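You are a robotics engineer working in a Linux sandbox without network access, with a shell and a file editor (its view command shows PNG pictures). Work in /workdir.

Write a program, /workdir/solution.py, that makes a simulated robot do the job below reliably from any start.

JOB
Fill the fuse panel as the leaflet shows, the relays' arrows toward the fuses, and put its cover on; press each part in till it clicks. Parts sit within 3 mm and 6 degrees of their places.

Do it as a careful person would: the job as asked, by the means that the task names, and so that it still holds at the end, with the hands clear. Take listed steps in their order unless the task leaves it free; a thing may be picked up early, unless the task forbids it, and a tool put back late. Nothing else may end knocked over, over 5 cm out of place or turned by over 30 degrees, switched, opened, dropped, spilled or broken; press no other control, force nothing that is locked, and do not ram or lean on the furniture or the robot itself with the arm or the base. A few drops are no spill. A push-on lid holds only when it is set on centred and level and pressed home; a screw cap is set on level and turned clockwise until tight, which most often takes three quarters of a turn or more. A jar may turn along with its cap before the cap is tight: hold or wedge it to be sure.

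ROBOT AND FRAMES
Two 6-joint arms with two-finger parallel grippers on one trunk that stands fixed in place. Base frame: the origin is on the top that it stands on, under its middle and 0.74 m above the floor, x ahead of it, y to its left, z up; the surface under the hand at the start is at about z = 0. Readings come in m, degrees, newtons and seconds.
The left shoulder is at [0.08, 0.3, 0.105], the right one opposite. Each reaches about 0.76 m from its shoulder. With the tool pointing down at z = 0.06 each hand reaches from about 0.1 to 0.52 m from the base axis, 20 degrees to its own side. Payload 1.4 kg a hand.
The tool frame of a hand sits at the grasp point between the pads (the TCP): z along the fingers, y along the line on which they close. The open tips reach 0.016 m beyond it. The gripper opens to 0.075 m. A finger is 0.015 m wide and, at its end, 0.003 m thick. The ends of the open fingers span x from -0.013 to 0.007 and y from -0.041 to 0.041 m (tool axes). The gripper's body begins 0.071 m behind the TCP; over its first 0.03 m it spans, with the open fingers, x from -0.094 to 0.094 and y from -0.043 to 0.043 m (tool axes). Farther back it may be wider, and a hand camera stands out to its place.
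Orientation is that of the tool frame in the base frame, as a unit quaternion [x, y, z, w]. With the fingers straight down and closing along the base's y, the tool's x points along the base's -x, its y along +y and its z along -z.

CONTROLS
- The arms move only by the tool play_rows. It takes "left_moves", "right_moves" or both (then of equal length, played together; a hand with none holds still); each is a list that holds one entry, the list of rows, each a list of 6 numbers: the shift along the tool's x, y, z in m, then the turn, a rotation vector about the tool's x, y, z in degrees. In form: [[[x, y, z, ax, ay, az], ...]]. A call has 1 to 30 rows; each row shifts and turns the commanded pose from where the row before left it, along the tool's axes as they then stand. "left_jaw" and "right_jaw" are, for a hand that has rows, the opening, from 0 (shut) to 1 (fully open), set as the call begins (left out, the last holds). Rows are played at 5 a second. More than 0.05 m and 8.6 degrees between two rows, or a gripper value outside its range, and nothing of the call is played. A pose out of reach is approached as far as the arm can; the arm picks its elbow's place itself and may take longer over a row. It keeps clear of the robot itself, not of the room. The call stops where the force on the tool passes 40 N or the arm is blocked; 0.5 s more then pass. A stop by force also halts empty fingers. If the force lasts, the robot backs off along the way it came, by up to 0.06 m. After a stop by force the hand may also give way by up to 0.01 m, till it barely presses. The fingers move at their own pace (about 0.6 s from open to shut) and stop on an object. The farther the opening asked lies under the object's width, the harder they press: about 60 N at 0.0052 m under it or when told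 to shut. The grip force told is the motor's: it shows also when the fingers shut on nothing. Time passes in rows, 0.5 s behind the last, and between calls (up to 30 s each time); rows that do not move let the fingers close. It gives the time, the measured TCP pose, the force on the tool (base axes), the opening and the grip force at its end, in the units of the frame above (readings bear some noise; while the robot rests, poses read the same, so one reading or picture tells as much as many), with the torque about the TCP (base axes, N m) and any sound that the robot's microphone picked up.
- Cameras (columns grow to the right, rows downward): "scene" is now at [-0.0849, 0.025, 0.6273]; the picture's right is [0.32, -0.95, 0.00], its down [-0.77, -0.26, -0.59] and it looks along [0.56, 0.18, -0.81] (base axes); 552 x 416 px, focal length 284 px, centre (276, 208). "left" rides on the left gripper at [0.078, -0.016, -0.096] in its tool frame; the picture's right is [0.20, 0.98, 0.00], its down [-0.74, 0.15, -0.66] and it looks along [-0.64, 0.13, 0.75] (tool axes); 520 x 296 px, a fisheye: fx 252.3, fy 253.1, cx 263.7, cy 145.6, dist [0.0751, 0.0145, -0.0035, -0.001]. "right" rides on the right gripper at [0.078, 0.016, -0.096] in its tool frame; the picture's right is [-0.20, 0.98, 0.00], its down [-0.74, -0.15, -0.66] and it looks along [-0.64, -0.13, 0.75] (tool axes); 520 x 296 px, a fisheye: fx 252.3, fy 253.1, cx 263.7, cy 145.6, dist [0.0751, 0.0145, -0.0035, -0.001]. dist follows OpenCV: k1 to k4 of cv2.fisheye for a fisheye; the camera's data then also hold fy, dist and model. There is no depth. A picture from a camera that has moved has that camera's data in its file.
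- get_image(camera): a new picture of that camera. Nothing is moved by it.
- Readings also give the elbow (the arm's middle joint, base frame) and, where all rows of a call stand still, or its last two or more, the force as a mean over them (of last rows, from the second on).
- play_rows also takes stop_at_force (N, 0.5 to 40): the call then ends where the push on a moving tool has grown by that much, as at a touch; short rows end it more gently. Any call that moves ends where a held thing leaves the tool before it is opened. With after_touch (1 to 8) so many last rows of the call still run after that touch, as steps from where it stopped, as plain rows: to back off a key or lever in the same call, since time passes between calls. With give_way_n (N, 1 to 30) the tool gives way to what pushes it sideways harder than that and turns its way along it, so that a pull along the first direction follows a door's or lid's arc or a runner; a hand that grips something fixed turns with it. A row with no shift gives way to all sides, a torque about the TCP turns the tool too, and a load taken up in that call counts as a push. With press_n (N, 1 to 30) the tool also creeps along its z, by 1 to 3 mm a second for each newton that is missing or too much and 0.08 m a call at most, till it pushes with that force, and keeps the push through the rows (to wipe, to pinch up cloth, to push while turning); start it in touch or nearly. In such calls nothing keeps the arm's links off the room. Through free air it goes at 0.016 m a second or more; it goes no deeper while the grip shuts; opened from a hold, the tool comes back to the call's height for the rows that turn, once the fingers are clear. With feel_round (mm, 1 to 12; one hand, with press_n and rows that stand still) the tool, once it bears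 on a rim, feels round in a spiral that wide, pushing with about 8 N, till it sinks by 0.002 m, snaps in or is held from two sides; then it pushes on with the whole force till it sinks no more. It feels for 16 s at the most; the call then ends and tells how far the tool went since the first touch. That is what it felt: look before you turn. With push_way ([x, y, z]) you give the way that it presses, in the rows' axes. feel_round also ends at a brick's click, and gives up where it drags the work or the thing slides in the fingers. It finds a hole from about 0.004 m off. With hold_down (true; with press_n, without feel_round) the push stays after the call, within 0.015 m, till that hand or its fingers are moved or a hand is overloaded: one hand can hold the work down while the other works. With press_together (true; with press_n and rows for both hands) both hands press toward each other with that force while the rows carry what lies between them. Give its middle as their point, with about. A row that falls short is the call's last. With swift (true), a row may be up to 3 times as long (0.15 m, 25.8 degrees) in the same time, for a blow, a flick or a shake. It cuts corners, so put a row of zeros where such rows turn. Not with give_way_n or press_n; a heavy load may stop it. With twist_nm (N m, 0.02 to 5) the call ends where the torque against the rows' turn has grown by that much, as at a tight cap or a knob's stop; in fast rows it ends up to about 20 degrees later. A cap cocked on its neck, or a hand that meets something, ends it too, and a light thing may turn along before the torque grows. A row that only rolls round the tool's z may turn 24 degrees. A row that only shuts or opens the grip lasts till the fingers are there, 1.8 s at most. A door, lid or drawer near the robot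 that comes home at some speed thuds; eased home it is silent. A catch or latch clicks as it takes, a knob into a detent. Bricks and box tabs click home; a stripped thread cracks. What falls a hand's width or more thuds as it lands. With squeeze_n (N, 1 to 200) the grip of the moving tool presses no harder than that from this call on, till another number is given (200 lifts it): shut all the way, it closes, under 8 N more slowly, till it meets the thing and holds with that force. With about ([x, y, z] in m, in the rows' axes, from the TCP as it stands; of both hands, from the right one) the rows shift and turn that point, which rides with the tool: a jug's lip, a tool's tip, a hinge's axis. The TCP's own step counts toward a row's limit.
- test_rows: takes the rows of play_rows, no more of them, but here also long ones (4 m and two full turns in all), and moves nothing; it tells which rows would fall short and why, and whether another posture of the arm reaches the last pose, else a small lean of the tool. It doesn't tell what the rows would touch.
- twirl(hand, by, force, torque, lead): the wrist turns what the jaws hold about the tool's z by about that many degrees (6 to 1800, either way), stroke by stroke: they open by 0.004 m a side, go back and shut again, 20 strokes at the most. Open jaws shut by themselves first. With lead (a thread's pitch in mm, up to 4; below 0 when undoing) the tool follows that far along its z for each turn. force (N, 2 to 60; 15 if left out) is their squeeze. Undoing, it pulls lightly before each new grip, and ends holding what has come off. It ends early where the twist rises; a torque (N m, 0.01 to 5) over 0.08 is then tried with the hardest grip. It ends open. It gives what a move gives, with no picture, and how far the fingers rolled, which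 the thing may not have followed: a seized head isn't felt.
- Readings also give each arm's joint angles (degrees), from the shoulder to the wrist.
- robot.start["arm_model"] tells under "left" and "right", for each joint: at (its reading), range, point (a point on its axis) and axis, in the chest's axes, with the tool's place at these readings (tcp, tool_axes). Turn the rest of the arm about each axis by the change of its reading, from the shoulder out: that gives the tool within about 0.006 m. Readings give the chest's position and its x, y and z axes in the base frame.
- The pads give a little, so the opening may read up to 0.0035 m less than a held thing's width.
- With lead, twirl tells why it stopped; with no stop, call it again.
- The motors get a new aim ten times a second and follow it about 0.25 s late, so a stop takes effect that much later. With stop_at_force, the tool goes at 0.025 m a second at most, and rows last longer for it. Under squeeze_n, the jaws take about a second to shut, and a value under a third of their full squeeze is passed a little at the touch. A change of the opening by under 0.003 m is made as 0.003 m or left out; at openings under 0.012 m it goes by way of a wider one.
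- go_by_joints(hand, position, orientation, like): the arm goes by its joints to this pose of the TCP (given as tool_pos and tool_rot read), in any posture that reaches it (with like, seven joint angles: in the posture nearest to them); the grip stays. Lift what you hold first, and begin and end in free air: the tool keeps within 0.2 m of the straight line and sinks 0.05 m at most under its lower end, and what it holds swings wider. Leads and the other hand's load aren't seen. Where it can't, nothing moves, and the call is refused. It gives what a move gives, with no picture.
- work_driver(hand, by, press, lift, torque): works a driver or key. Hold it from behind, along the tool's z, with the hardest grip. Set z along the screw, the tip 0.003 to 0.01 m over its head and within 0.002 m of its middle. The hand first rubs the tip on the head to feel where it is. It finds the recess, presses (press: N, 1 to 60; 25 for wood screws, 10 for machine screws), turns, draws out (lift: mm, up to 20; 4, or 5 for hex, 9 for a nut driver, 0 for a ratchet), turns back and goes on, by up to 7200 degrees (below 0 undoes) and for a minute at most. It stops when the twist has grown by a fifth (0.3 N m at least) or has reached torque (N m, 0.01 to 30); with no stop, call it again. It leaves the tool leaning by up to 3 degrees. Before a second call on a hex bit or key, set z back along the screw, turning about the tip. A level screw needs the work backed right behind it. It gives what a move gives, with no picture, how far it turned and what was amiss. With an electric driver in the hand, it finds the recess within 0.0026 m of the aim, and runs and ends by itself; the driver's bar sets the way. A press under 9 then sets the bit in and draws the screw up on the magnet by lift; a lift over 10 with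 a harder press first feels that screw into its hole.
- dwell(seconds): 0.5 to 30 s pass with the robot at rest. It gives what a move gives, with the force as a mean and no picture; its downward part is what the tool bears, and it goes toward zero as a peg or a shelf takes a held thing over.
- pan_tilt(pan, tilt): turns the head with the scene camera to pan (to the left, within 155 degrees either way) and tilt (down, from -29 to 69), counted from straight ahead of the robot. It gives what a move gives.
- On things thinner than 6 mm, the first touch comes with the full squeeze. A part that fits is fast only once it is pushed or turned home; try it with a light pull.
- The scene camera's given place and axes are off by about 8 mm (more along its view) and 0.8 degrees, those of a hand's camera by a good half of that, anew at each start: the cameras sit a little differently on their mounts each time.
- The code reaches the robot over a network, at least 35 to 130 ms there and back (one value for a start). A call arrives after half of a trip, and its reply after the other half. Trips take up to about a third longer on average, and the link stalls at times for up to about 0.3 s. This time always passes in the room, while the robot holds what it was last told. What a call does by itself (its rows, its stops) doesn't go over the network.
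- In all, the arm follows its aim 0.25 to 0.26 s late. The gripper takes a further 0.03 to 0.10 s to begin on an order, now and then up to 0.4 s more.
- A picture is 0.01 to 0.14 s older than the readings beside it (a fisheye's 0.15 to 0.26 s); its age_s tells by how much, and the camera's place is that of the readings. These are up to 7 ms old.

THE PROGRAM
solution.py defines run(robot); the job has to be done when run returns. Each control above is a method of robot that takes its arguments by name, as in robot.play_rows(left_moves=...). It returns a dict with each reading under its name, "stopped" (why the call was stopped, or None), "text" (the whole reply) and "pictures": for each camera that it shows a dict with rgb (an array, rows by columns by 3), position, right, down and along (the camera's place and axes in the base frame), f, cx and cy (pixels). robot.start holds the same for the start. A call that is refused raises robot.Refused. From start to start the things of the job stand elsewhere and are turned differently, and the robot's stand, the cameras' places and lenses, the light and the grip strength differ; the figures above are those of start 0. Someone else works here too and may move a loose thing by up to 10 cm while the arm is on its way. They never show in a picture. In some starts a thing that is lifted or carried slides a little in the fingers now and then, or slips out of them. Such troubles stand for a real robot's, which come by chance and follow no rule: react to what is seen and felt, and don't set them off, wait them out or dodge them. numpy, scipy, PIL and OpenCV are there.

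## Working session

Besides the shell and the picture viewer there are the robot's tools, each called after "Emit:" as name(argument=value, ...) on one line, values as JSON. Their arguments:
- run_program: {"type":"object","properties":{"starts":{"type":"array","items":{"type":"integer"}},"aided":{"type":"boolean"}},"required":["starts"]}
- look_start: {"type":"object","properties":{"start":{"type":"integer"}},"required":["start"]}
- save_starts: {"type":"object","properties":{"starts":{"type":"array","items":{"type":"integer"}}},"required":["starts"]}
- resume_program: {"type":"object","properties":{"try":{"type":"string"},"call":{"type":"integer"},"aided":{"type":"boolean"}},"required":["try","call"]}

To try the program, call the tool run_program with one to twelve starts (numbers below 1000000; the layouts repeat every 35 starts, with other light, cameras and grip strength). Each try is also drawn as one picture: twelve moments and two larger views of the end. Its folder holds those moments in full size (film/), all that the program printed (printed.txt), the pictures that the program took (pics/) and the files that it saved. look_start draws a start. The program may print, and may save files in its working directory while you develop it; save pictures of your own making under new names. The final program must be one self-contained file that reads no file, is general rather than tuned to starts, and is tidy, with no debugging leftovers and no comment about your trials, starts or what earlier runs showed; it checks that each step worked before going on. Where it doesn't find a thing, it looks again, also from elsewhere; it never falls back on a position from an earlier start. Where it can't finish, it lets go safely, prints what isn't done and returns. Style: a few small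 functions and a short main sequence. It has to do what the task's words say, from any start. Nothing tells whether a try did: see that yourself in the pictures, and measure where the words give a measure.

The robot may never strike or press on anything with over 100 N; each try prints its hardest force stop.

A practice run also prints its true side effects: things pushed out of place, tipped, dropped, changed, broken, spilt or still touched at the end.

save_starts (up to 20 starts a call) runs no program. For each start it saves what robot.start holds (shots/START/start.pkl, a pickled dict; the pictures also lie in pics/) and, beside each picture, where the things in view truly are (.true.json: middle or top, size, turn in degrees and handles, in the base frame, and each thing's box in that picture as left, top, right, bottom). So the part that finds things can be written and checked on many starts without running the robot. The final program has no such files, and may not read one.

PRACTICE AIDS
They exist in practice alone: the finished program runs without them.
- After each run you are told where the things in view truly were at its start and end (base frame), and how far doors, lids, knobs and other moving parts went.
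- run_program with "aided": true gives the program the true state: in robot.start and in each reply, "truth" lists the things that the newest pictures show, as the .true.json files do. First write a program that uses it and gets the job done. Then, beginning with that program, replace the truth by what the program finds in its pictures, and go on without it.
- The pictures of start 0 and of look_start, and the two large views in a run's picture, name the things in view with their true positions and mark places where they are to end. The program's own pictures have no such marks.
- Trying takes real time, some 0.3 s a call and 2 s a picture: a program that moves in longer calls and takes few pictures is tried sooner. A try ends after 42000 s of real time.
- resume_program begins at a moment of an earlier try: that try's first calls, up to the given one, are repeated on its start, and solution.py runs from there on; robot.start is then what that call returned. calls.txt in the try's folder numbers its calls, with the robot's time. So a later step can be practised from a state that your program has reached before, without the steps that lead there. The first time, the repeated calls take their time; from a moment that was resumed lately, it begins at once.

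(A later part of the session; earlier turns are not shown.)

View /workdir/v/e131.png

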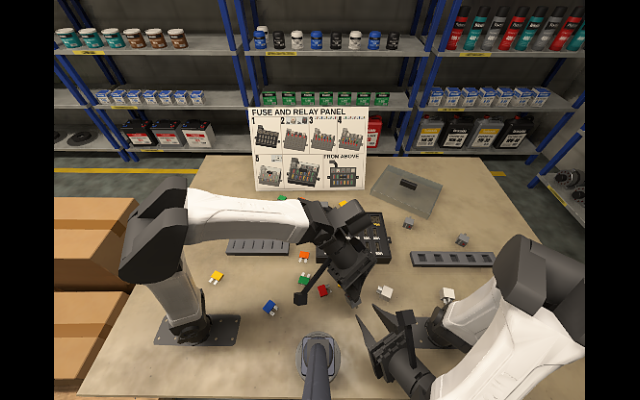

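```bash
cd /workdir && wc -l src/* && cat src/50_room.py
```

```text
   131 src/10_geom.py
    62 src/20_cam.py
   107 src/30_panel.py
   206 src/35_parts.py
   269 src/40_arm.py
   257 src/50_room.py
   263 src/60_survey.py
   194 src/70_holds.py
   416 src/80_job.py
   116 src/85_cover.py
    87 src/90_main.py
  2108 total


# ---------------------------------------------------------------- keeping clear

# Sections of a finger in millimetres: z, then its span along x and its thickness.
FINGER = np.array([[-71, -90, 8, 20], [-55, -60, 10, 26], [-40, -45, 10, 22], [-20, -32, 8, 13],
                   [-10, -25, 7.5, 8.5], [0, -18, 7, 6], [16, -6, 6, 3]])
FINGER_LEVELS = (16, 12, 8, 4, 0, -5, -10, -20, -30, -40, -50, -60, -71)
HAND_BOXES = [Box.spanning((-94, 8), (-43, 43), (-87, -71)), Box.spanning((0, 96), (-30, 30), (-118, -84))]
POLE = [Box.spanning((-75, 20), (-48, 48), (0, 700)), Box.spanning((-85, 25), (-55, 55), (0, 40)),
        Box.spanning((25, 52), (-36, 36), (0, 40))]
# The panel's body, its screw ears, its plug and the cable to the plug.
PANEL_BOXES = [Box.spanning((-90, 81), (-110.5, 110.5), (-40, 3)), Box.spanning((-12, 12), (-130, 130), (-40, -34)),
               Box.spanning((115, 141), (71, 112), (-40, -14)), Box.spanning((80, 128), (42, 71), (-40, -14))]
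BASE_BOXES = [Box.spanning((-50, 50), (-50, 50), (0, 160)), Box.spanning((-45, 45), (-105, 105), (0, 8))]


def finger_section(z):
    return [np.interp(z, FINGER[:, 0], FINGER[:, i]) for i in (1, 2, 3)]


def hand_points(opening):
    """Points on the fingers, the gripper's body and the camera, in the tool frame."""
    points = []
    for z in FINGER_LEVELS:
        low, high, thick = finger_section(z)
        xs = np.linspace(low, high, int((high - low) / (6 if z > -12 else 16)) + 2)
        inner = opening / MM / 2
        points.append(grid(xs, (-inner - thick, -inner, inner, inner + thick), [z]) * MM)
    shell = grid((-1, -0.5, 0, 0.5, 1), (-1, 0, 1), (-1, 1))
    return np.concatenate(points + [place(box.frame, shell * box.half) for box in HAND_BOXES])


def hand_boxes(opening):
    boxes = list(HAND_BOXES)
    for near, far in zip(FINGER_LEVELS, FINGER_LEVELS[1:]):
        low, high, thick = finger_section((near + far) / 2)
        boxes += [Box.spanning((low, high), side * (opening / MM / 2 + np.array([0, thick])), (far, near)) for side in (-1, 1)]
    return boxes


# Balls that cover the links: the joint that carries them, their place and their radius.
ARM_BALLS = ([(0, (0, 0, 35), 48), (0, (10, 0, 100), 55)] + [(1, (0, 0, z), 45) for z in (60, 110, 160, 210, 264)]
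             + [(2, (x, 0, 60), 38) for x in (20, 70, 120, 170, 210)] + [(3, (0, 0, 0), 45), (4, (0, 0, 0), 45)]
             + [(5, (0, 0, -35), 36), (5, (0, 0, -65), 36)])
BALL_RADII = np.array([radius for _, _, radius in ARM_BALLS]) * MM


def arm_balls(frames):
    return np.concatenate([place(frames[joint], [np.array(spot) * MM]) for joint, spot, _ in ARM_BALLS], -2)


def gap_to(boxes, points, radii=0):
    """The least distance from each set of points to the boxes, counted up to 5 cm."""
    gaps = np.full(points.shape[:-2], 0.05)
    middle = points.mean(-2)
    extent = (norm(points - middle[..., None, :]) + radii).max(-1)
    for box in boxes:
        near = box.distance(middle) - extent < gaps
        gaps[near] = np.minimum(gaps[near], (box.distance(points[near]) - radii).min(-1))
    return gaps


def ball_gap(points, radii, balls, ball_radii):
    return ((norm(points[..., :, None, :] - balls[..., None, :, :]) - ball_radii).min(-1) - radii).min(-1)


class Room:
    """What is known of the table, and how to move over it without touching anything."""

    def __init__(self, robot):
        self.robot = robot
        self.arms = [Arm(robot, 'left'), Arm(robot, 'right')]
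        self.panel = self.table = self.lost = None
        self.furniture = []
        self.loose, self.seated = [], {}
        self.setbacks, self.failed_picks, self.searched = [], [], False
        self.random = np.random.default_rng(0)

    def other(self, arm):
        return self.arms[arm is self.arms[0]]

    def things(self):
        return self.loose + list(self.seated.values())

    def on_panel(self, thing):
        return thing.middle[2] > PANEL_TOP and PANEL_BOXES[0].at(self.panel).distance(thing.middle * [1, 1, 0]) < 2 * MM

    def setbacks_at(self, spot):
        return sum(norm((spot - other)[:2]) < 22 * MM for other in self.setbacks)

    def failures_like(self, arm, tool):
        """How many picks have failed with the arm at about this tool pose."""
        return sum(ramp(angle_between(tool, other), 70 * DEG, 10 * DEG) for one, other in self.failed_picks
                   if one is arm and norm((tool - other)[:3, 3]) < 30 * MM)

    def fixed(self):
        panel = [] if self.panel is None else [box.at(self.panel) for box in PANEL_BOXES]
        return POLE + panel + self.furniture + [box.at(pose(arm.base)) for arm in self.arms for box in BASE_BOXES]

    def boxes(self, skip=None):
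        return self.fixed() + [box for thing in self.things() if thing is not skip for box in thing.boxes]

    def gap(self, arm, q, opening=None, skip=None, alone=False, loaded=True):
        """How near the arm comes to anything in each of these postures."""
        frames = arm.chain(q)
        shape = hand_points(arm.opening if opening is None else opening)
        if arm.load and loaded:
            shape = np.r_[shape, place(arm.load.frame, arm.load.shape.hull)]
        hand, balls, boxes = place(frames[-1], shape), arm_balls(frames), self.boxes(skip)
        gaps = [gap_to(boxes, hand), (hand[..., 2] + 4 * MM * (shape[:, 2] > 0)).min(-1), gap_to(boxes, balls[:, 5:], BALL_RADII[5:]),
                (balls[:, 5:, 2] - BALL_RADII[5:]).min(-1), ball_gap(hand[:, ::5], 0.01, balls[:, :7], BALL_RADII[:7])]
        if not alone:
            other = self.other(arm)
            theirs = arm_balls(other.chain(other.q))
            gaps += [ball_gap(balls, BALL_RADII, theirs, BALL_RADII), ball_gap(hand[:, ::5], 0, theirs, BALL_RADII),
                     gap_to([box.at(other.tool) for box in hand_boxes(other.opening) + (other.load.boxes if other.load else [])], hand)]
        return np.min(gaps, 0)

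    def routes(self, arm, goal, wanted):
        """Lists of postures that lead to the goal with room to spare, the shortest first."""
        start = arm.q
        ends = np.array([start, goal])
        end_gaps, end_spots = self.gap(arm, ends), arm.tool_at(ends)[:, :3, 3]

        def free(a, b):
            path = glide(a, b, 2.5 * DEG)
            away = norm(arm.tool_at(path)[:, None, :3, 3] - end_spots)
            return (self.gap(arm, path) >= np.minimum(wanted, (end_gaps - 2 * MM + 0.2 * away).min(-1))).all()

        if free(start, goal):
            yield [start, goal]
        for spread in (8, 20, 45):
            shares = self.random.uniform(-0.1, 1.1, (150, 1)).clip(0, 1)
            vias = start + shares * (goal - start) + (self.random.normal(0, 1, (150, 6)) - [0, 1, 0.5, 0, 0, 0]) * spread * DEG
            again, room = arm.solve(arm.tool_at(vias))
            vias = vias[(room > 0) & (norm(again - vias) < 1e-3)]
            vias = sorted(vias[self.gap(arm, vias) > wanted], key=lambda q: norm(q - start) + norm(q - goal))[:25]
            firsts = []
            for via in vias:
                if free(start, via):
                    if free(via, goal):
                        yield [start, via, goal]
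                        break
                    firsts.append(via)
            lasts = [via for via in vias if free(via, goal)]
            yield from itertools.islice(([start, a, b, goal] for a in firsts[:5] for b in lasts[:5] if free(a, b)), 1)

    def reach(self, arm, goal, opening=None, wanted=25 * MM, onward=np.zeros((0, 6))):
        """Move to a posture if there is a free way to it and from it onward; tell whether there was."""
        if opening is not None and abs(opening - arm.opening) > 4 * MM:
            arm.anchor()
            arm.grip(opening)
        for stops in itertools.islice(self.routes(arm, goal, wanted), 3):
            arm.anchor()
            path = np.concatenate([glide(a, b) for a, b in zip(stops, stops[1:])])
            objection = arm.objection(path, onward)
            if not objection:
                with contextlib.suppress(OutOfReach):
                    arm.follow(path, opening)
                return np.abs(arm.q - goal).max() < 3 * DEG
            if 'no clear posture' in objection:
                break
        return False

    def travel(self, arm, goal, opening=None):
        if not any(self.reach(arm, goal, opening, wanted * MM) for wanted in (25, 15, 8)):
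            raise Trouble(f'no free way for the {arm.name} arm')

    def park(self, arm):
        aside = np.array([75 * arm.side, -8, -5, -25, 0, 0]) * DEG
        if np.abs(arm.q - aside).max() > 8 * DEG:
            self.travel(arm, aside)

    def viewpoints(self, arm, target, distances, count=3000):
        """Random postures in which the hand's camera has the target in clear view beside the fingertips."""
        toward = unit(self.random.normal(0, 0.55, (count, 3)) * [1, 1, 0] - Z)
        across = unit(np.cross(toward, self.random.normal(0, 1, (count, 3))))
        rays = pose(target - toward * self.random.uniform(*distances, (count, 1)),
                    np.stack([across, np.cross(toward, across), toward], -1))
        tools = rays @ spin(X, self.random.uniform(-20, -12, count) * DEG) @ inv(arm.eye)
        q, room = arm.solve(tools)
        return q[room > 4 * DEG]

    def sharpness(self, arm, q, spots, opening):
        """For each posture and spot, the pixels per millimetre of table that the hand's camera gives; 0 if it is hidden."""
        lens = View(arm.lens, arm.eye)
        rays = lens.rays(grid(range(0, lens.rgb.shape[0], 4), range(0, lens.rgb.shape[1], 4))[:, ::-1])
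        free = np.all([np.isinf(entry(box, arm.eye[:3, 3], rays)) for box in hand_boxes(opening)], 0)
        free = cv2.erode(free.reshape(lens.rgb.shape[0] // 4, -1).astype(np.float32), np.ones((7, 7)), borderValue=0)
        eyes = arm.tool_at(q) @ arm.eye
        rays = spots - eyes[:, None, :3, 3]
        seen = sample(free, lens.project(rays @ eyes[:, :3, :3]) / 4) > 0.5
        for box in self.fixed():
            seen &= entry(box, eyes[:, None, :3, 3], rays) > 1
        return seen * -unit(rays)[..., 2] * lens.focal[0] * MM / norm(rays)

    def look(self, arm):
        """A picture of the hand's camera, with boxes around the parts of the robot that may show in it."""
        view = arm.look()
        view.screens = list(POLE)
        for one in self.arms:
            view.screens += [box.at(one.tool) for box in hand_boxes(one.opening)] + [box.at(pose(one.base)) for box in BASE_BOXES]
            view.screens += [Box(pose(ball), np.full(3, 0.8 * radius)) for ball, radius in zip(arm_balls(one.chain(one.q)), BALL_RADII)]
        return view

    def observe(self, arm, skip=None):
        """The evidence of a new picture, with all that is known to stand in the way."""
        return Evidence(self.look(arm), self.boxes(skip))


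def sweep(room, arm, spots):
    """Views of a hand's camera that together show as many of these spots as it can see."""
    room.park(room.other(arm))
    choices = room.viewpoints(arm, spots[room.random.integers(len(spots), size=6000)], (0.2, 0.32), 6000)[:700]
    choices = choices[room.gap(arm, choices, 0) > 0.035]
    worth, best, views = ramp(room.sharpness(arm, choices, spots, 0), 0.45, 0.95), np.zeros(len(spots)), []
    while len(choices):
        gains = np.maximum(worth - best, 0).sum(1)
        if gains.max() < 0.012 * len(spots):
            break
        pick = np.argmax(gains / (1 + 0.1 * norm(choices - arm.q)))
        if room.reach(arm, choices[pick], 0, 0.03):
            views.append(room.look(arm))
            best = np.maximum(best, worth[pick])
        worth[pick] = 0
    return views


def learn_arm(room, arm, count=9):
    """Look at the panel's labels from varied postures to learn the flaws of an arm."""
    room.park(room.other(arm))
    middle = place(room.panel, [LABELS.mean(0)])[0]
    choices = room.viewpoints(arm, middle, (0.16, 0.27))[:400]
    gaps, tried = room.gap(arm, choices, 0), []
    eyes = arm.tool_at(choices) @ arm.eye
    quality = -norm(eyes[:, :3, 3] - middle) / 0.1 - 3 * unit(middle - eyes[:, :3, 3])[:, 2]
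    while len(arm.sightings) < count and len(tried) < 2 * count:
        unsure = len(arm.sightings) < 3
        novelty = np.min([norm(choices - q) for q in tried], 0) if tried else 0
        goal = choices[np.argmax(np.where(gaps > (0.045 if unsure else 0.03), quality + 2 * novelty, -9))]
        tried.append(goal)
        if room.reach(arm, goal, 0, 0.04 if unsure else 0.025):
            sight(room, arm, unsure)
    if len(arm.sightings) < 5:
        raise Trouble(f'the {arm.name} camera cannot make out the panel')


def sight(room, arm, rough=False):
    """Take a picture of the panel and learn from it. Gives the view, placed by the labels, or None."""
    view = arm.look()
    if not sight_panel(view, room.panel, rough):
        return None
    arm.sightings.append((arm.read, arm.way, inv(view.frame) @ room.panel))
    room.panel, before = calibrate(room.arms, room.panel), room.panel
    view.frame = room.panel @ inv(before) @ view.frame
    return view
```

```bash
cd /workdir && cat src/80_job.py src/90_main.py
```

```text
# ---------------------------------------------------------------- handling parts

def arrive(room, arm, tool, opening=None, hover=None, margin=0):
    """Go to a pose from which the tool can move straight on to the given one, give or take a margin; tell whether there was a way."""
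    hover = behind(tool, APPROACH) if hover is None else hover
    with contextlib.suppress(OutOfReach):
        onward = np.r_[arm.line(tool, 15 * MM, hover), arm.solve(pose(margin * np.array([X, Y, -X, -Y])) @ tool)[0]]
        if any(room.reach(arm, arm.solve(hover)[0], opening, wanted * MM, onward) for wanted in (25, 10)):
            arm.anchor()
            return True
    return False


def squared(load):
    """The frame of a held thing once the pads have centred it and turned it square to them."""
    axis = closing_axis(inv(load.frame))
    middle = (load.shape.length / 2 if axis == 2 else 0.012) * Z
    normal = load.frame[:3, axis]
    axes = Rotation.align_vectors([np.sign(normal[1]) * Y], [normal])[0].as_matrix() @ load.frame[:3, :3]
    return pose(place(load.frame, [middle])[0] * [1, 0, 1], axes) @ pose(-middle)


def clasp(arm, thing, hold):
    """Shut the fingers on a thing, and check by their opening that they have it."""
    arm.grip(0)
    if not -5 * MM < arm.opening - hold.width < 3 * MM and (closing_axis(hold.frame) < 2 or arm.opening < 15 * MM):
        log('missed', arm.opening * 1000, hold.width * 1000); snap(f'miss{_N[0]}', arm)  #DEV
        arm.grip(hold.opening)
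        raise Trouble(f'the {arm.name} hand missed the {thing.kind} part')
    arm.load, arm.width = Thing(thing.kind, inv(arm.tool) @ thing.frame), arm.opening
    arm.load.frame = squared(arm.load)


def release(arm, slack):
    arm.load = None
    arm.grip(arm.opening + slack)


def check_load(arm):
    if arm.opening < 0.6 * arm.width:
        raise Trouble(f'the {arm.load.kind} part slipped from the {arm.name} hand')


def come_at(room, thing, plans):
    """Bring a hand before a thing, by the first of the plans that there is a way for; gives that plan."""
    failed = []
    for arm, hold in plans:
        if len(failed) < 24 and not any(arm is one and angle_between(hold.frame, frame) < 12 * DEG for one, frame in failed):
            room.park(room.other(arm))
            if arrive(room, arm, thing.frame @ hold.frame, hold.opening, margin=7 * MM):
                return arm, hold
            failed.append((arm, hold.frame))
    raise Trouble(f'no hand can get at the {thing.kind} part')


def confirm(room, arm, thing):
    """Correct a resting thing's place by the camera of the hand that is about to touch it."""
    evidence = [room.observe(arm, thing)]
    thing.frame = locate(evidence, thing, (3.5, 3.5, 1.2, 0, 0, 4))
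    thing.likeness = likeness(evidence, thing)
    shot('pre', evidence[0], thing)  #DEV
    if thing.likeness < 0.45 - 0.1 * min(room.setbacks_at(thing.middle), 2):
        raise Trouble(f'the {thing.kind} part is not where it was')


def rocking(before, force):
    """Rows of an upward force that grows from one value to another while a small sideways force goes round."""
    rows = np.arange(8)
    return 1.5 * turn(Z, rows * 60 * DEG) @ X * (rows < 6)[:, None] + np.outer(np.interp(rows, (0, 3), (before, force)), Z)


def draw_out(arm):
    """Raise the held part by a pure upward force, lest its blades bind in their slits."""
    level, tip = arm.tool[2, 3] + 13 * MM, place(arm.load.frame, [arm.load.shape.length * Z])[0]
    for force in (3, 3, 4, 5, 7, 10, 14, 18, 23) + (28,) * 25:
        arm.anchor()
        arm.lean(pose(np.outer(np.linspace(1, 3, 8), Z) * MM) @ arm.tool, tip, rocking(2, force))
        log('draw', force, (arm.tool[2, 3] - level) * 1000, np.array(arm.reply[arm.name + '_wrist_force']))  #DEV
        if arm.tool[2, 3] > level:
            return arm.anchor()
    arm.anchor()
    kind = arm.load.kind
    release(arm, 9 * MM)
    raise Trouble(f'the {kind} part is stuck')


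def pick(room, thing, plans):
    """Take a thing from where it rests; gives the arm that has it."""
    arm, hold = come_at(room, thing, plans)
    room.failed_picks.append((arm, thing.frame @ hold.frame))
    confirm(room, arm, thing)
    log('pre', thing.kind, arm.name, closing_axis(hold.frame), 'tilt', int(np.arccos(-(thing.frame @ hold.frame)[2, 2].clip(-1, 1)) / DEG), 'open', hold.opening * 1000, 'q', thing.likeness, 'cost', hold.cost)  #DEV
    tool = thing.frame @ hold.frame
    arm.settle(behind(tool, min(2 * thing.shape.half[0], 0.026) + 4 * MM))
    # A flat fuse is safest to take with the fingertips brushing the table.
    arm.move(pose(-(thing.shape is FUSE) * min(1.5 + room.setbacks_at(thing.middle), 4) * MM * Z) @ tool, 4 * MM)
    log('down', (arm.tool - tool)[:3, 3] * 1000)  #DEV
    short = (arm.tool - tool)[:3, 3]
    if short[2] > (8 if thing.shape is COVER else 5) * MM or norm(short) > 10 * MM:
        raise Trouble(f'the {arm.name} hand met something on its way to the {thing.kind} part')
    clasp(arm, thing, hold)
    if thing.shape is not COVER and (thing.frame[2, 2] < -0.8 or room.on_panel(thing)):
        draw_out(arm)
    room.loose.remove(thing)
    arm.back_off(APPROACH * unit(Z - tool[:3, 2]))
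    check_load(arm)
    room.failed_picks.pop()
    return arm


def drag(room, thing):
    """Draw a cramped part into the open with shut fingertips on its top; tell whether there was a way to."""
    for arm, tool, shift in plan_drag(room, thing)[:12]:
        room.park(room.other(arm))
        if arrive(room, arm, tool, 0, margin=7 * MM):
            spot = thing.middle
            confirm(room, arm, thing)
            tool = pose((thing.middle - spot) * [1, 1, 0]) @ tool
            arm.settle(pose(7 * MM * Z) @ tool)
            shares = np.linspace(-0.3, 1.05, 24)
            arm.lean(pose(np.outer(shares.clip(0, 1), shift) + np.outer(np.interp(shares, (-0.3, -0.1), (5, -2)), Z) * MM) @ tool,
                     TIP * Z, np.outer(ramp(shares, -0.2, -0.05), unit(shift) - 3 * Z))
            log('dragged', arm.name, 'tilt', int(np.arccos(-tool[2, 2]) / DEG), shift * 1000, (arm.tool - tool)[:3, 3] * 1000)  #DEV
            arm.anchor()
            arm.back_off(APPROACH * unit(Z - tool[:3, 2]))
            room.setbacks.append(spot)
            thing.frame = pose(0.7 * shift) @ thing.frame
            return True
    return False


def set_down(room, arm, tool):
    """Lower the held thing to the table, let go and draw back."""
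    arm.move(tool, 5 * MM)
    check_load(arm)
    room.loose.append(Thing(arm.load.kind, arm.tool @ arm.load.frame))
    room.lost = room.loose[-1].middle
    log('laid', room.loose[-1].middle * 1000)  #DEV
    release(arm, 14 * MM)
    arm.back_off(-APPROACH * tool[:3, 2])


def lay_down(room, arm, giver):
    """Lay the held part flat on free table."""
    room.park(room.other(arm))
    for tool in plan_lay(room, arm, giver)[:6]:
        if arrive(room, arm, tool):
            return set_down(room, arm, tool)
    raise Trouble('there is no free place to lay a part down')


def read_head(evidence, thing):
    """Turn a relay's frame to its arrow, and tell its kind by whether its print is lighter or darker than its head."""
    view, frames = evidence.view, thing.frame @ spin(Z, np.arange(4) * 90 * DEG)
    heads = np.log(5 + np.array([view.flatten(view.rgb, frame, (11 * MM, 11 * MM), 0.5 * MM) for frame in frames]).clip(0))
    redness = (heads[..., 0] - heads[..., 1])[:, 29:38, 18:27].mean((1, 2))
    log('head', redness - np.median(redness)) if redness.max() - np.median(redness) < 0.25 else 0  #DEV
    if redness.max() - np.median(redness) < 0.1:
        return False
    thing.frame, bands = frames[redness.argmax()], heads[redness.argmax(), :, 4:-4, 1].mean(1)
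    contrast = bands[8:15].mean() - (bands[:3].mean() + bands[20:23].mean()) / 2
    log('print', contrast, thing.kind)  #DEV
    if -0.03 < contrast < 0.1:
        return False
    thing.kind = 'grey' if contrast > 0 else 'white'
    return True


def sight_part(room, arm, thing, shift, pivot):
    """Correct a part's pose by a hand's camera. It may be off by shifts (mm) and turns (degrees): along and about
    the line on which the fingers close, across the line of sight, and along the line of sight."""
    evidence = Evidence(room.look(arm))
    closing = arm.tool[:3, 1]
    across = unit(np.cross(closing, thing.middle - evidence.eye))
    thing.frame = locate([evidence], thing, np.r_[shift, pivot], np.c_[closing, across, np.cross(closing, across)])
    thing.likeness = likeness([evidence], thing)
    shot('part', evidence, thing)  #DEV
    return evidence


def sight_load(room, arm):
    """Measure anew how a thing sits in the hand."""
    check_load(arm)
    thing = Thing(arm.load.kind, arm.tool @ arm.load.frame)
    sight_part(room, arm, thing, (0.4, 3, 0.6), (0.9, 0.4, 0.4))
    log('load', untwist(inv(arm.load.frame) @ inv(arm.tool) @ thing.frame) / np.repeat([MM, DEG], 3), round(thing.likeness, 2))  #DEV
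    arm.load.frame = inv(arm.tool) @ thing.frame


def offer(room, giver, holds):
    """Bring the held part to where the other hand can take it with one of these holds; gives that hold, or None."""
    room.park(room.other(giver))
    for hold in itertools.islice(passes(giver.load.shape, inv(squared(giver.load)), holds), 8):
        if any(room.reach(giver, q) for q in plan_meeting(room, giver, hold)[:4]):
            return hold
    return None


def hand_over(room, giver, row):
    """Let the other hand take the held part by its head. Gives the socket that it can be set into then, or None."""
    taker = room.other(giver)
    for _ in range(4):
        hold = offer(room, giver, head_holds(room, taker, row, giver.load.kind))
        if hold is None:
            log('no offer', giver.load.frame[2, :3])  #DEV
            return None
        sight_load(room, giver)
        expected = giver.tool @ giver.load.frame
        thing = Thing(giver.load.kind, expected)
        if not arrive(room, taker, thing.frame @ hold.frame, hold.opening):
            continue
        evidence = sight_part(room, taker, thing, (6, 6, 1.3), (0.6, 2, 1.2))
        seen = thing.frame
        log('offered', untwist(inv(expected) @ thing.frame) / np.repeat([MM, DEG], 3), round(thing.likeness, 2), 'lean', int(np.arccos(hold.frame[2, 2].clip(-1, 1)) / DEG), thing.middle * 1000)  #DEV
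        if thing.likeness < 0.68 or thing.shape is RELAY and not read_head(evidence, thing):
            continue
        # The arms never agree exactly about a place, so only the arrow's side is news to the giver.
        giver.load = Thing(thing.kind, giver.load.frame @ inv(seen) @ thing.frame)
        at_hand = [one for one in head_holds(room, taker, row, thing.kind) if angle_between(taker.tool, thing.frame @ one.frame) < 25 * DEG]
        hold = next(passes(thing.shape, inv(squared(giver.load)), at_hand), None)
        if hold:
            break
    else:
        return None
    taker.settle(behind(thing.frame @ hold.frame, 15 * MM))
    sight_part(room, taker, thing, (1.5, 1.5, 0.5), (0.5, 1.5, 1))
    taker.move(thing.frame @ hold.frame, 4 * MM)
    clasp(taker, thing, hold)
    release(giver, 16 * MM)
    giver.back_off(-0.05 * giver.tool[:3, 2])
    room.park(giver)
    return hold.socket


def seen_offset(room, arm, view):
    """The correction that takes poses at the panel to where this arm, as it stands, has to reckon them."""
    tool, eye, offset = arm.tool, view.frame, np.eye(4)
    corners = place(room.panel @ pose(LABELS), grid((-4, 4), (-10, 10), [0]) * MM) - eye[:3, 3]
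    screens = view.screens + [box for thing in room.things() for box in thing.boxes]
    screens += [box.at(tool) for box in arm.load.boxes[arm.load.shape is COVER:]] if arm.load else []
    clear = np.all([entry(box, eye[:3, 3], corners).min(-1) > 1 for box in screens], 0)
    for reach, least in ((8 * MM, 0.66), (2 * MM, 0.75)):
        found, spots = read_labels(view, offset @ room.panel, reach, least)
        if not clear[found].any():
            break
        points, spots = place(room.panel, LABELS[found[clear[found]]]), spots[clear[found]]

        def misses(steps):
            errors = view.pixels(place(tool @ twist(steps) @ inv(tool), points)) - spots
            return np.concatenate([errors.reshape(len(steps), -1) / 0.4, steps / np.repeat([3 * MM, 0.6 * DEG], 3)], 1)

        step = fit(misses, np.zeros(6), np.full(6, 1e-5), 10)
        offset = tool @ twist(step) @ inv(tool)
        log('labels', found[clear[found]], 'rms', np.sqrt((misses(step[None])[0, :-6] ** 2).mean()).round(2) * 0.4, step / np.repeat([MM, DEG], 3)) if reach < 3 * MM else 0  #DEV
    return offset


def seen_miss(room, arm, seat):
    """How far the end of the held thing is from its seat, in the seat's axes, and the arm's offset."""
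    offset, end = seen_offset(room, arm, room.look(arm)), pose(arm.load.shape.length * Z)
    return (inv(offset @ seat @ end) @ arm.tool @ arm.load.frame @ end)[:3, 3], offset


def along_row(shape):
    """The axes of a part that lie along its row of sockets and across it."""
    return (X, Y) if shape is FUSE else (Y, X)


def gauge(room, arm, seat):
    """Touch the panel beside the pocket with the blades, to learn how far the held part is from the camera. Gives the arm's offset."""
    shape, grip = arm.load.shape, inv(arm.load.frame)
    top, tip = 2 * shape.half[2] - shape.length - POCKET_DEPTH, place(arm.load.frame, [shape.length * Z])[0]
    asides = np.outer([13] if shape is RELAY else [10.5, -10.5], X) * MM
    aside = asides[room.gap(arm, arm.solve(seat @ pose(asides + top * Z) @ grip)[0], loaded=False).argmax()]
    arm.move(seat @ pose(aside + (top - 8 * MM) * Z) @ grip, 5 * MM)
    arm.lean(seat @ pose(aside + np.outer(top + np.array([-5, -2, 1, 3, 4, 4]) * MM, Z)) @ grip, tip, np.outer([0, 0, 1, 2, 3, 3], -Z))
    miss, offset = seen_miss(room, arm, seat)
    ray = unit(tip - arm.eye[:3, 3])
    shift = np.clip((top - miss[2]) / (ray @ arm.load.frame[:3, 2]), -8 * MM, 8 * MM)
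    log('gauge', miss * 1000, 'shift', shift * 1000)  #DEV
    arm.load.frame = pose(shift * ray) @ arm.load.frame
    return offset


def engage(room, arm, seat):
    """Rub the blades lightly over the pocket's floor till they drop into their slits. Gives the tool pose for the seat, or None."""
    offset = gauge(room, arm, seat)
    shape, grip = arm.load.shape, inv(arm.load.frame)
    floor, tip = 2 * shape.half[2] - shape.length, place(arm.load.frame, [shape.length * Z])[0]
    (along, across), phase = along_row(shape), np.linspace(-0.2, 1.12, 30)
    stroke, drift = np.sin(np.outer((4, 2), np.pi * phase.clip(0, 1)))
    shifts = (np.outer(2.5 * stroke, along) + np.outer(1.2 * drift, across) + np.outer(np.interp(phase, (-0.2, 0), (-7, 1.5)), Z)) * MM
    forces = np.outer(3 * stroke, along) + np.outer(np.interp(phase, (-0.08, 0, 1, 1.05), (0, 2.5, 2.5, 7)), Z)
    for aside in np.array([0, 2, -2, 0.7]) * MM:
        spot = seat @ pose(aside * across + floor * Z)
        above = offset @ spot @ pose(-13 * MM * Z) @ grip
        arm.follow(np.r_[arm.line(pose((above - arm.tool)[2, 3] * Z) @ arm.tool, 4 * MM), arm.solve(np.array([above] * 2))[0]])
        arm.anchor()
        offset = seen_miss(room, arm, seat)[1]
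        arm.settle(offset @ spot @ pose(-9 * MM * Z) @ grip)
        arm.lean(offset @ spot @ pose(shifts) @ grip, tip, forces @ seat[:3, :3].T)
        miss = seen_miss(room, arm, seat)[0]
        log('rub', aside * 1000, miss * 1000)  #DEV
        if miss[2] > floor + 3 * MM:
            return offset @ seat @ pose(miss * [0.7, 0.7, 0]) @ grip
    return None


def press(arm, home, point, forces):
    """Push a point of the tool straight down, harder and harder, until it clicks; then stop pushing."""
    for before, force in zip((6,) + forces, forces):
        clicked = arm.lean(home, point, rocking(-before, -force))
        if clicked:
            break
    log('pressed', clicked, force, 'F', arm.reply[arm.name + '_wrist_force'][2], arm.robot.t); z0 = arm.tool[2, 3]  #DEV
    if not arm.anchor():
        arm.send([arm.read] * 3)
    log('eased', (arm.tool[2, 3] - z0) * 1000, np.array(arm.reply[arm.name + '_wrist_force']))  #DEV
    return clicked


def insert(room, arm, socket):
    """Set the held part into its socket and press it till it clicks; tell whether it is home."""
    hold = Hold(inv(arm.load.frame), arm.opening, arm.opening)
    seat, spare = way_in(room, arm, socket, hold, 2.5 * MM)
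    if spare < 0 or not arrive(room, arm, seat @ hold.frame, hover=pose(42 * MM * Z) @ seat @ hold.frame):
        log('no way in', spare)  #DEV
        return False
    for _ in range(2):
        sight_load(room, arm)
        home = engage(room, arm, seat)
        if home is not None and press(arm, home, place(arm.load.frame, [arm.load.shape.length * Z])[0], (12, 18, 23, 27, 31, 35)):
            log('home', seen_miss(room, arm, seat)[0] * 1000)  #DEV
            release(arm, 9 * MM)
            arm.back_off(0.035 * Z)
            if not arm.clicked():
                room.lost = seat[:3, 3]
                raise Trouble(f'the {socket.kind} part came out of its socket again')
            room.seated[socket] = Thing(socket.kind, seat)
            thing = Thing(socket.kind, seat); v = room.look(arm); off = seen_offset(room, arm, v); thing.frame = off @ seat; ev = Evidence(v, [b.at(off) for t in room.things() if t.frame is not seat for b in t.boxes]); thing.frame = locate([ev], thing, (0.5, 0.5, 4, 0, 0, 0)); log('check', (inv(off @ seat) @ thing.frame)[:3, 3] * 1000, likeness([ev], thing)); shot('seat', ev, thing)  #DEV
            return True
        log('stuck', seen_miss(room, arm, seat)[0] * 1000)  #DEV
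        draw_out(arm)
        arm.move(pose(42 * MM * Z) @ seat @ inv(arm.load.frame), 6 * MM)
        arm.anchor()
    return False


def recover(room):
    """After a mishap: draw the hands back, lay down what they still hold, and forget what they have lost."""
    room.searched = False
    for arm in room.arms:
        if arm.load:
            arm.grip(0)
            if arm.opening < 4 * MM:
                room.lost, arm.load = arm.tool[:3, 3], None
        if room.gap(arm, arm.q[None])[0] < 15 * MM:
            arm.back_off(-APPROACH * arm.tool[:3, 2])
    for arm in room.arms:
        if arm.load and arm.load.shape is COVER:
            shift_cover(room, arm)
        elif arm.load:
            lay_down(room, arm, arm)


def doubt(room, thing):
    """Forget what looks so vague or fails so often that it may not be a part at all, and search for its kind."""
    room.loose.remove(thing)
    room.setbacks.append(thing.middle)
    search(room, thing.kind)


def urgency(room, thing):
    """What lies on the panel is in the way and comes first; otherwise what is near and has given least trouble."""
    return room.on_panel(thing), -room.setbacks_at(thing.middle) - norm(thing.middle - room.lost)


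def bring(room, thing, row):
    """Pick a part, hand it over and press it into a socket of the row; failing that, lay it down where it is easier to take."""
    takers = {arm: head_holds(room, arm, row, thing.kind) for arm in room.arms}
    giver = pick(room, thing, plan_pick(room, thing, takers))
    socket = hand_over(room, giver, row)
    arm = room.other(giver) if socket else giver
    if socket and insert(room, arm, socket):
        return
    setter = max(room.arms, key=lambda one: sum(np.exp(-hold.cost) for hold in head_holds(room, one, row, arm.load.kind)))
    lay_down(room, arm, room.other(setter))
    if socket:
        # Something may lie in the socket's way.
        room.lost = place(room.panel, [socket.mouth])[0]
        search(room, socket.kind)


def fill(room, row):
    """One try at filling a socket of a row."""
    kinds = [socket.kind for socket in row if socket not in room.seated]
    parts = [thing for thing in room.loose if family(thing.kind) in map(family, kinds)]
    missing = [kind for kind in kinds if lacking(room, kind) > 0]
    if not parts or missing and not room.searched:
        return search(room, missing[0])
    thing = max(parts, key=lambda one: urgency(room, one))
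    room.lost, setbacks = thing.middle, room.setbacks_at(thing.middle)
    if setbacks % 4 == 3:
        return doubt(room, thing)
    thing = inspect(room, thing)
    log('inspected', thing and (thing.kind, thing.middle * 1000, thing.frame[2, :3], round(float(thing.likeness), 2)), room.robot.t)  #DEV
    if thing is None:
        raise Trouble('a part is not where it was')
    if setbacks < 2 and thing.likeness < 0.68:
        return doubt(room, thing)
    if setbacks % 4 == 1 and thing.likeness > 0.75 and thing.middle[2] < 22 * MM and drag(room, thing):
        return
    thing.kind = thing.kind if thing.kind in kinds else kinds[0]
    bring(room, thing, row)


# ---------------------------------------------------------------- the job

def find_panel(room):
    """Find the panel roughly with the head's camera."""
    for arm in room.arms:
        room.park(arm)
    for pan, tilt in ((0, 48), (15, 45), (-15, 45), (0, 58), (0, 38)):
        room.robot.pan_tilt(pan=pan, tilt=tilt)
        room.robot.dwell(seconds=0.5)
        view = View(room.robot.get_image(camera='scene')['pictures']['scene'])
        score, frame, _ = match_labels(view, pose([0.33, 0, PANEL_TOP]), (160, 320))
        log('panel', score, frame[:3, 3] * 1000)  #DEV
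        if score > 5:
            return frame
    raise Trouble('the panel is not to be seen')


def survey(room):
    """Learn the arms' flaws at the panel, then map the table with the hands' cameras."""
    room.panel = find_panel(room)
    room.lost = room.panel[:3, 3]
    # Until they are seen, the leaflet and the cover get a wide berth.
    room.furniture = [Box.spanning((200, 400), (-100, 350), (-42, 260)).at(room.panel),
                      Box.spanning((120, 450), (-450, -100), (-42, 40)).at(room.panel)]
    for arm in room.arms:
        learn_arm(room, arm)
    spots = place(room.panel, grid(np.arange(-0.32, 0.32, 0.025), np.arange(-0.55, 0.56, 0.025), [-0.03]))
    spots = spots[gap_to(POLE + [PANEL_BOXES[0].at(room.panel), room.furniture[0]], spots[:, None]) > 0]
    views = [view for arm in room.arms[::-1] for view in sweep(room, arm, spots[spots[:, 1] * arm.side > -0.01])]
    room.furniture = []
    evidence = [Evidence(view, room.fixed()) for view in views]
    room.furniture = find_furniture(room, evidence)
    cover = find_cover(room, evidence, Box.spanning((-100, 300), (-500, -100), (-40, -40)).at(room.panel))
    room.loose = [cover] if cover else []
    room.table = find_table(room, evidence)
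    evidence.clear()
    find_parts(room, [Evidence(view, room.fixed()) for view in views])
    log('found', *[thing.kind for thing in room.loose])  #DEV


def persist(room, step, row, tries=20):
    """Repeat a step, clearing up after each mishap, until all places of a row are filled."""
    mishap, left = False, tries
    while not all(socket in room.seated for socket in row):
        if not left:
            raise Trouble('a part would not go into its place')
        count = len(room.seated)
        try:
            if mishap:
                recover(room)
            mishap = False
            step(room, row)
        except Trouble as trouble:
            log('TROUBLE', trouble, room.robot.t)  #DEV
            room.setbacks.append(room.lost)
            mishap = True
        left = tries if len(room.seated) > count else left - 1
        if len(room.seated) > count: progress(room)  #DEV


def report(room, trouble):
    missing = [f'{socket.kind} in row {i + 1}' for i, row in enumerate(ROWS) for socket in row if socket not in room.seated]
    print(f'Not finished, as {trouble}. Not in place:', ', '.join(missing + ['the cover']))


def stand_clear(room):
    """Lay down whatever is still held, and take the hands out of the way."""
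    for _ in range(3):
        with contextlib.suppress(Trouble):
            recover(room)
            for arm in room.arms:
                room.park(arm)
            return


def run(robot):
    room = Room(robot)
    try:
        survey(room)
        for row in ROWS:
            persist(room, fill, row)
        persist(room, cover_up, [RIM])
    except Trouble as trouble:
        report(room, trouble)
    stand_clear(room)
```

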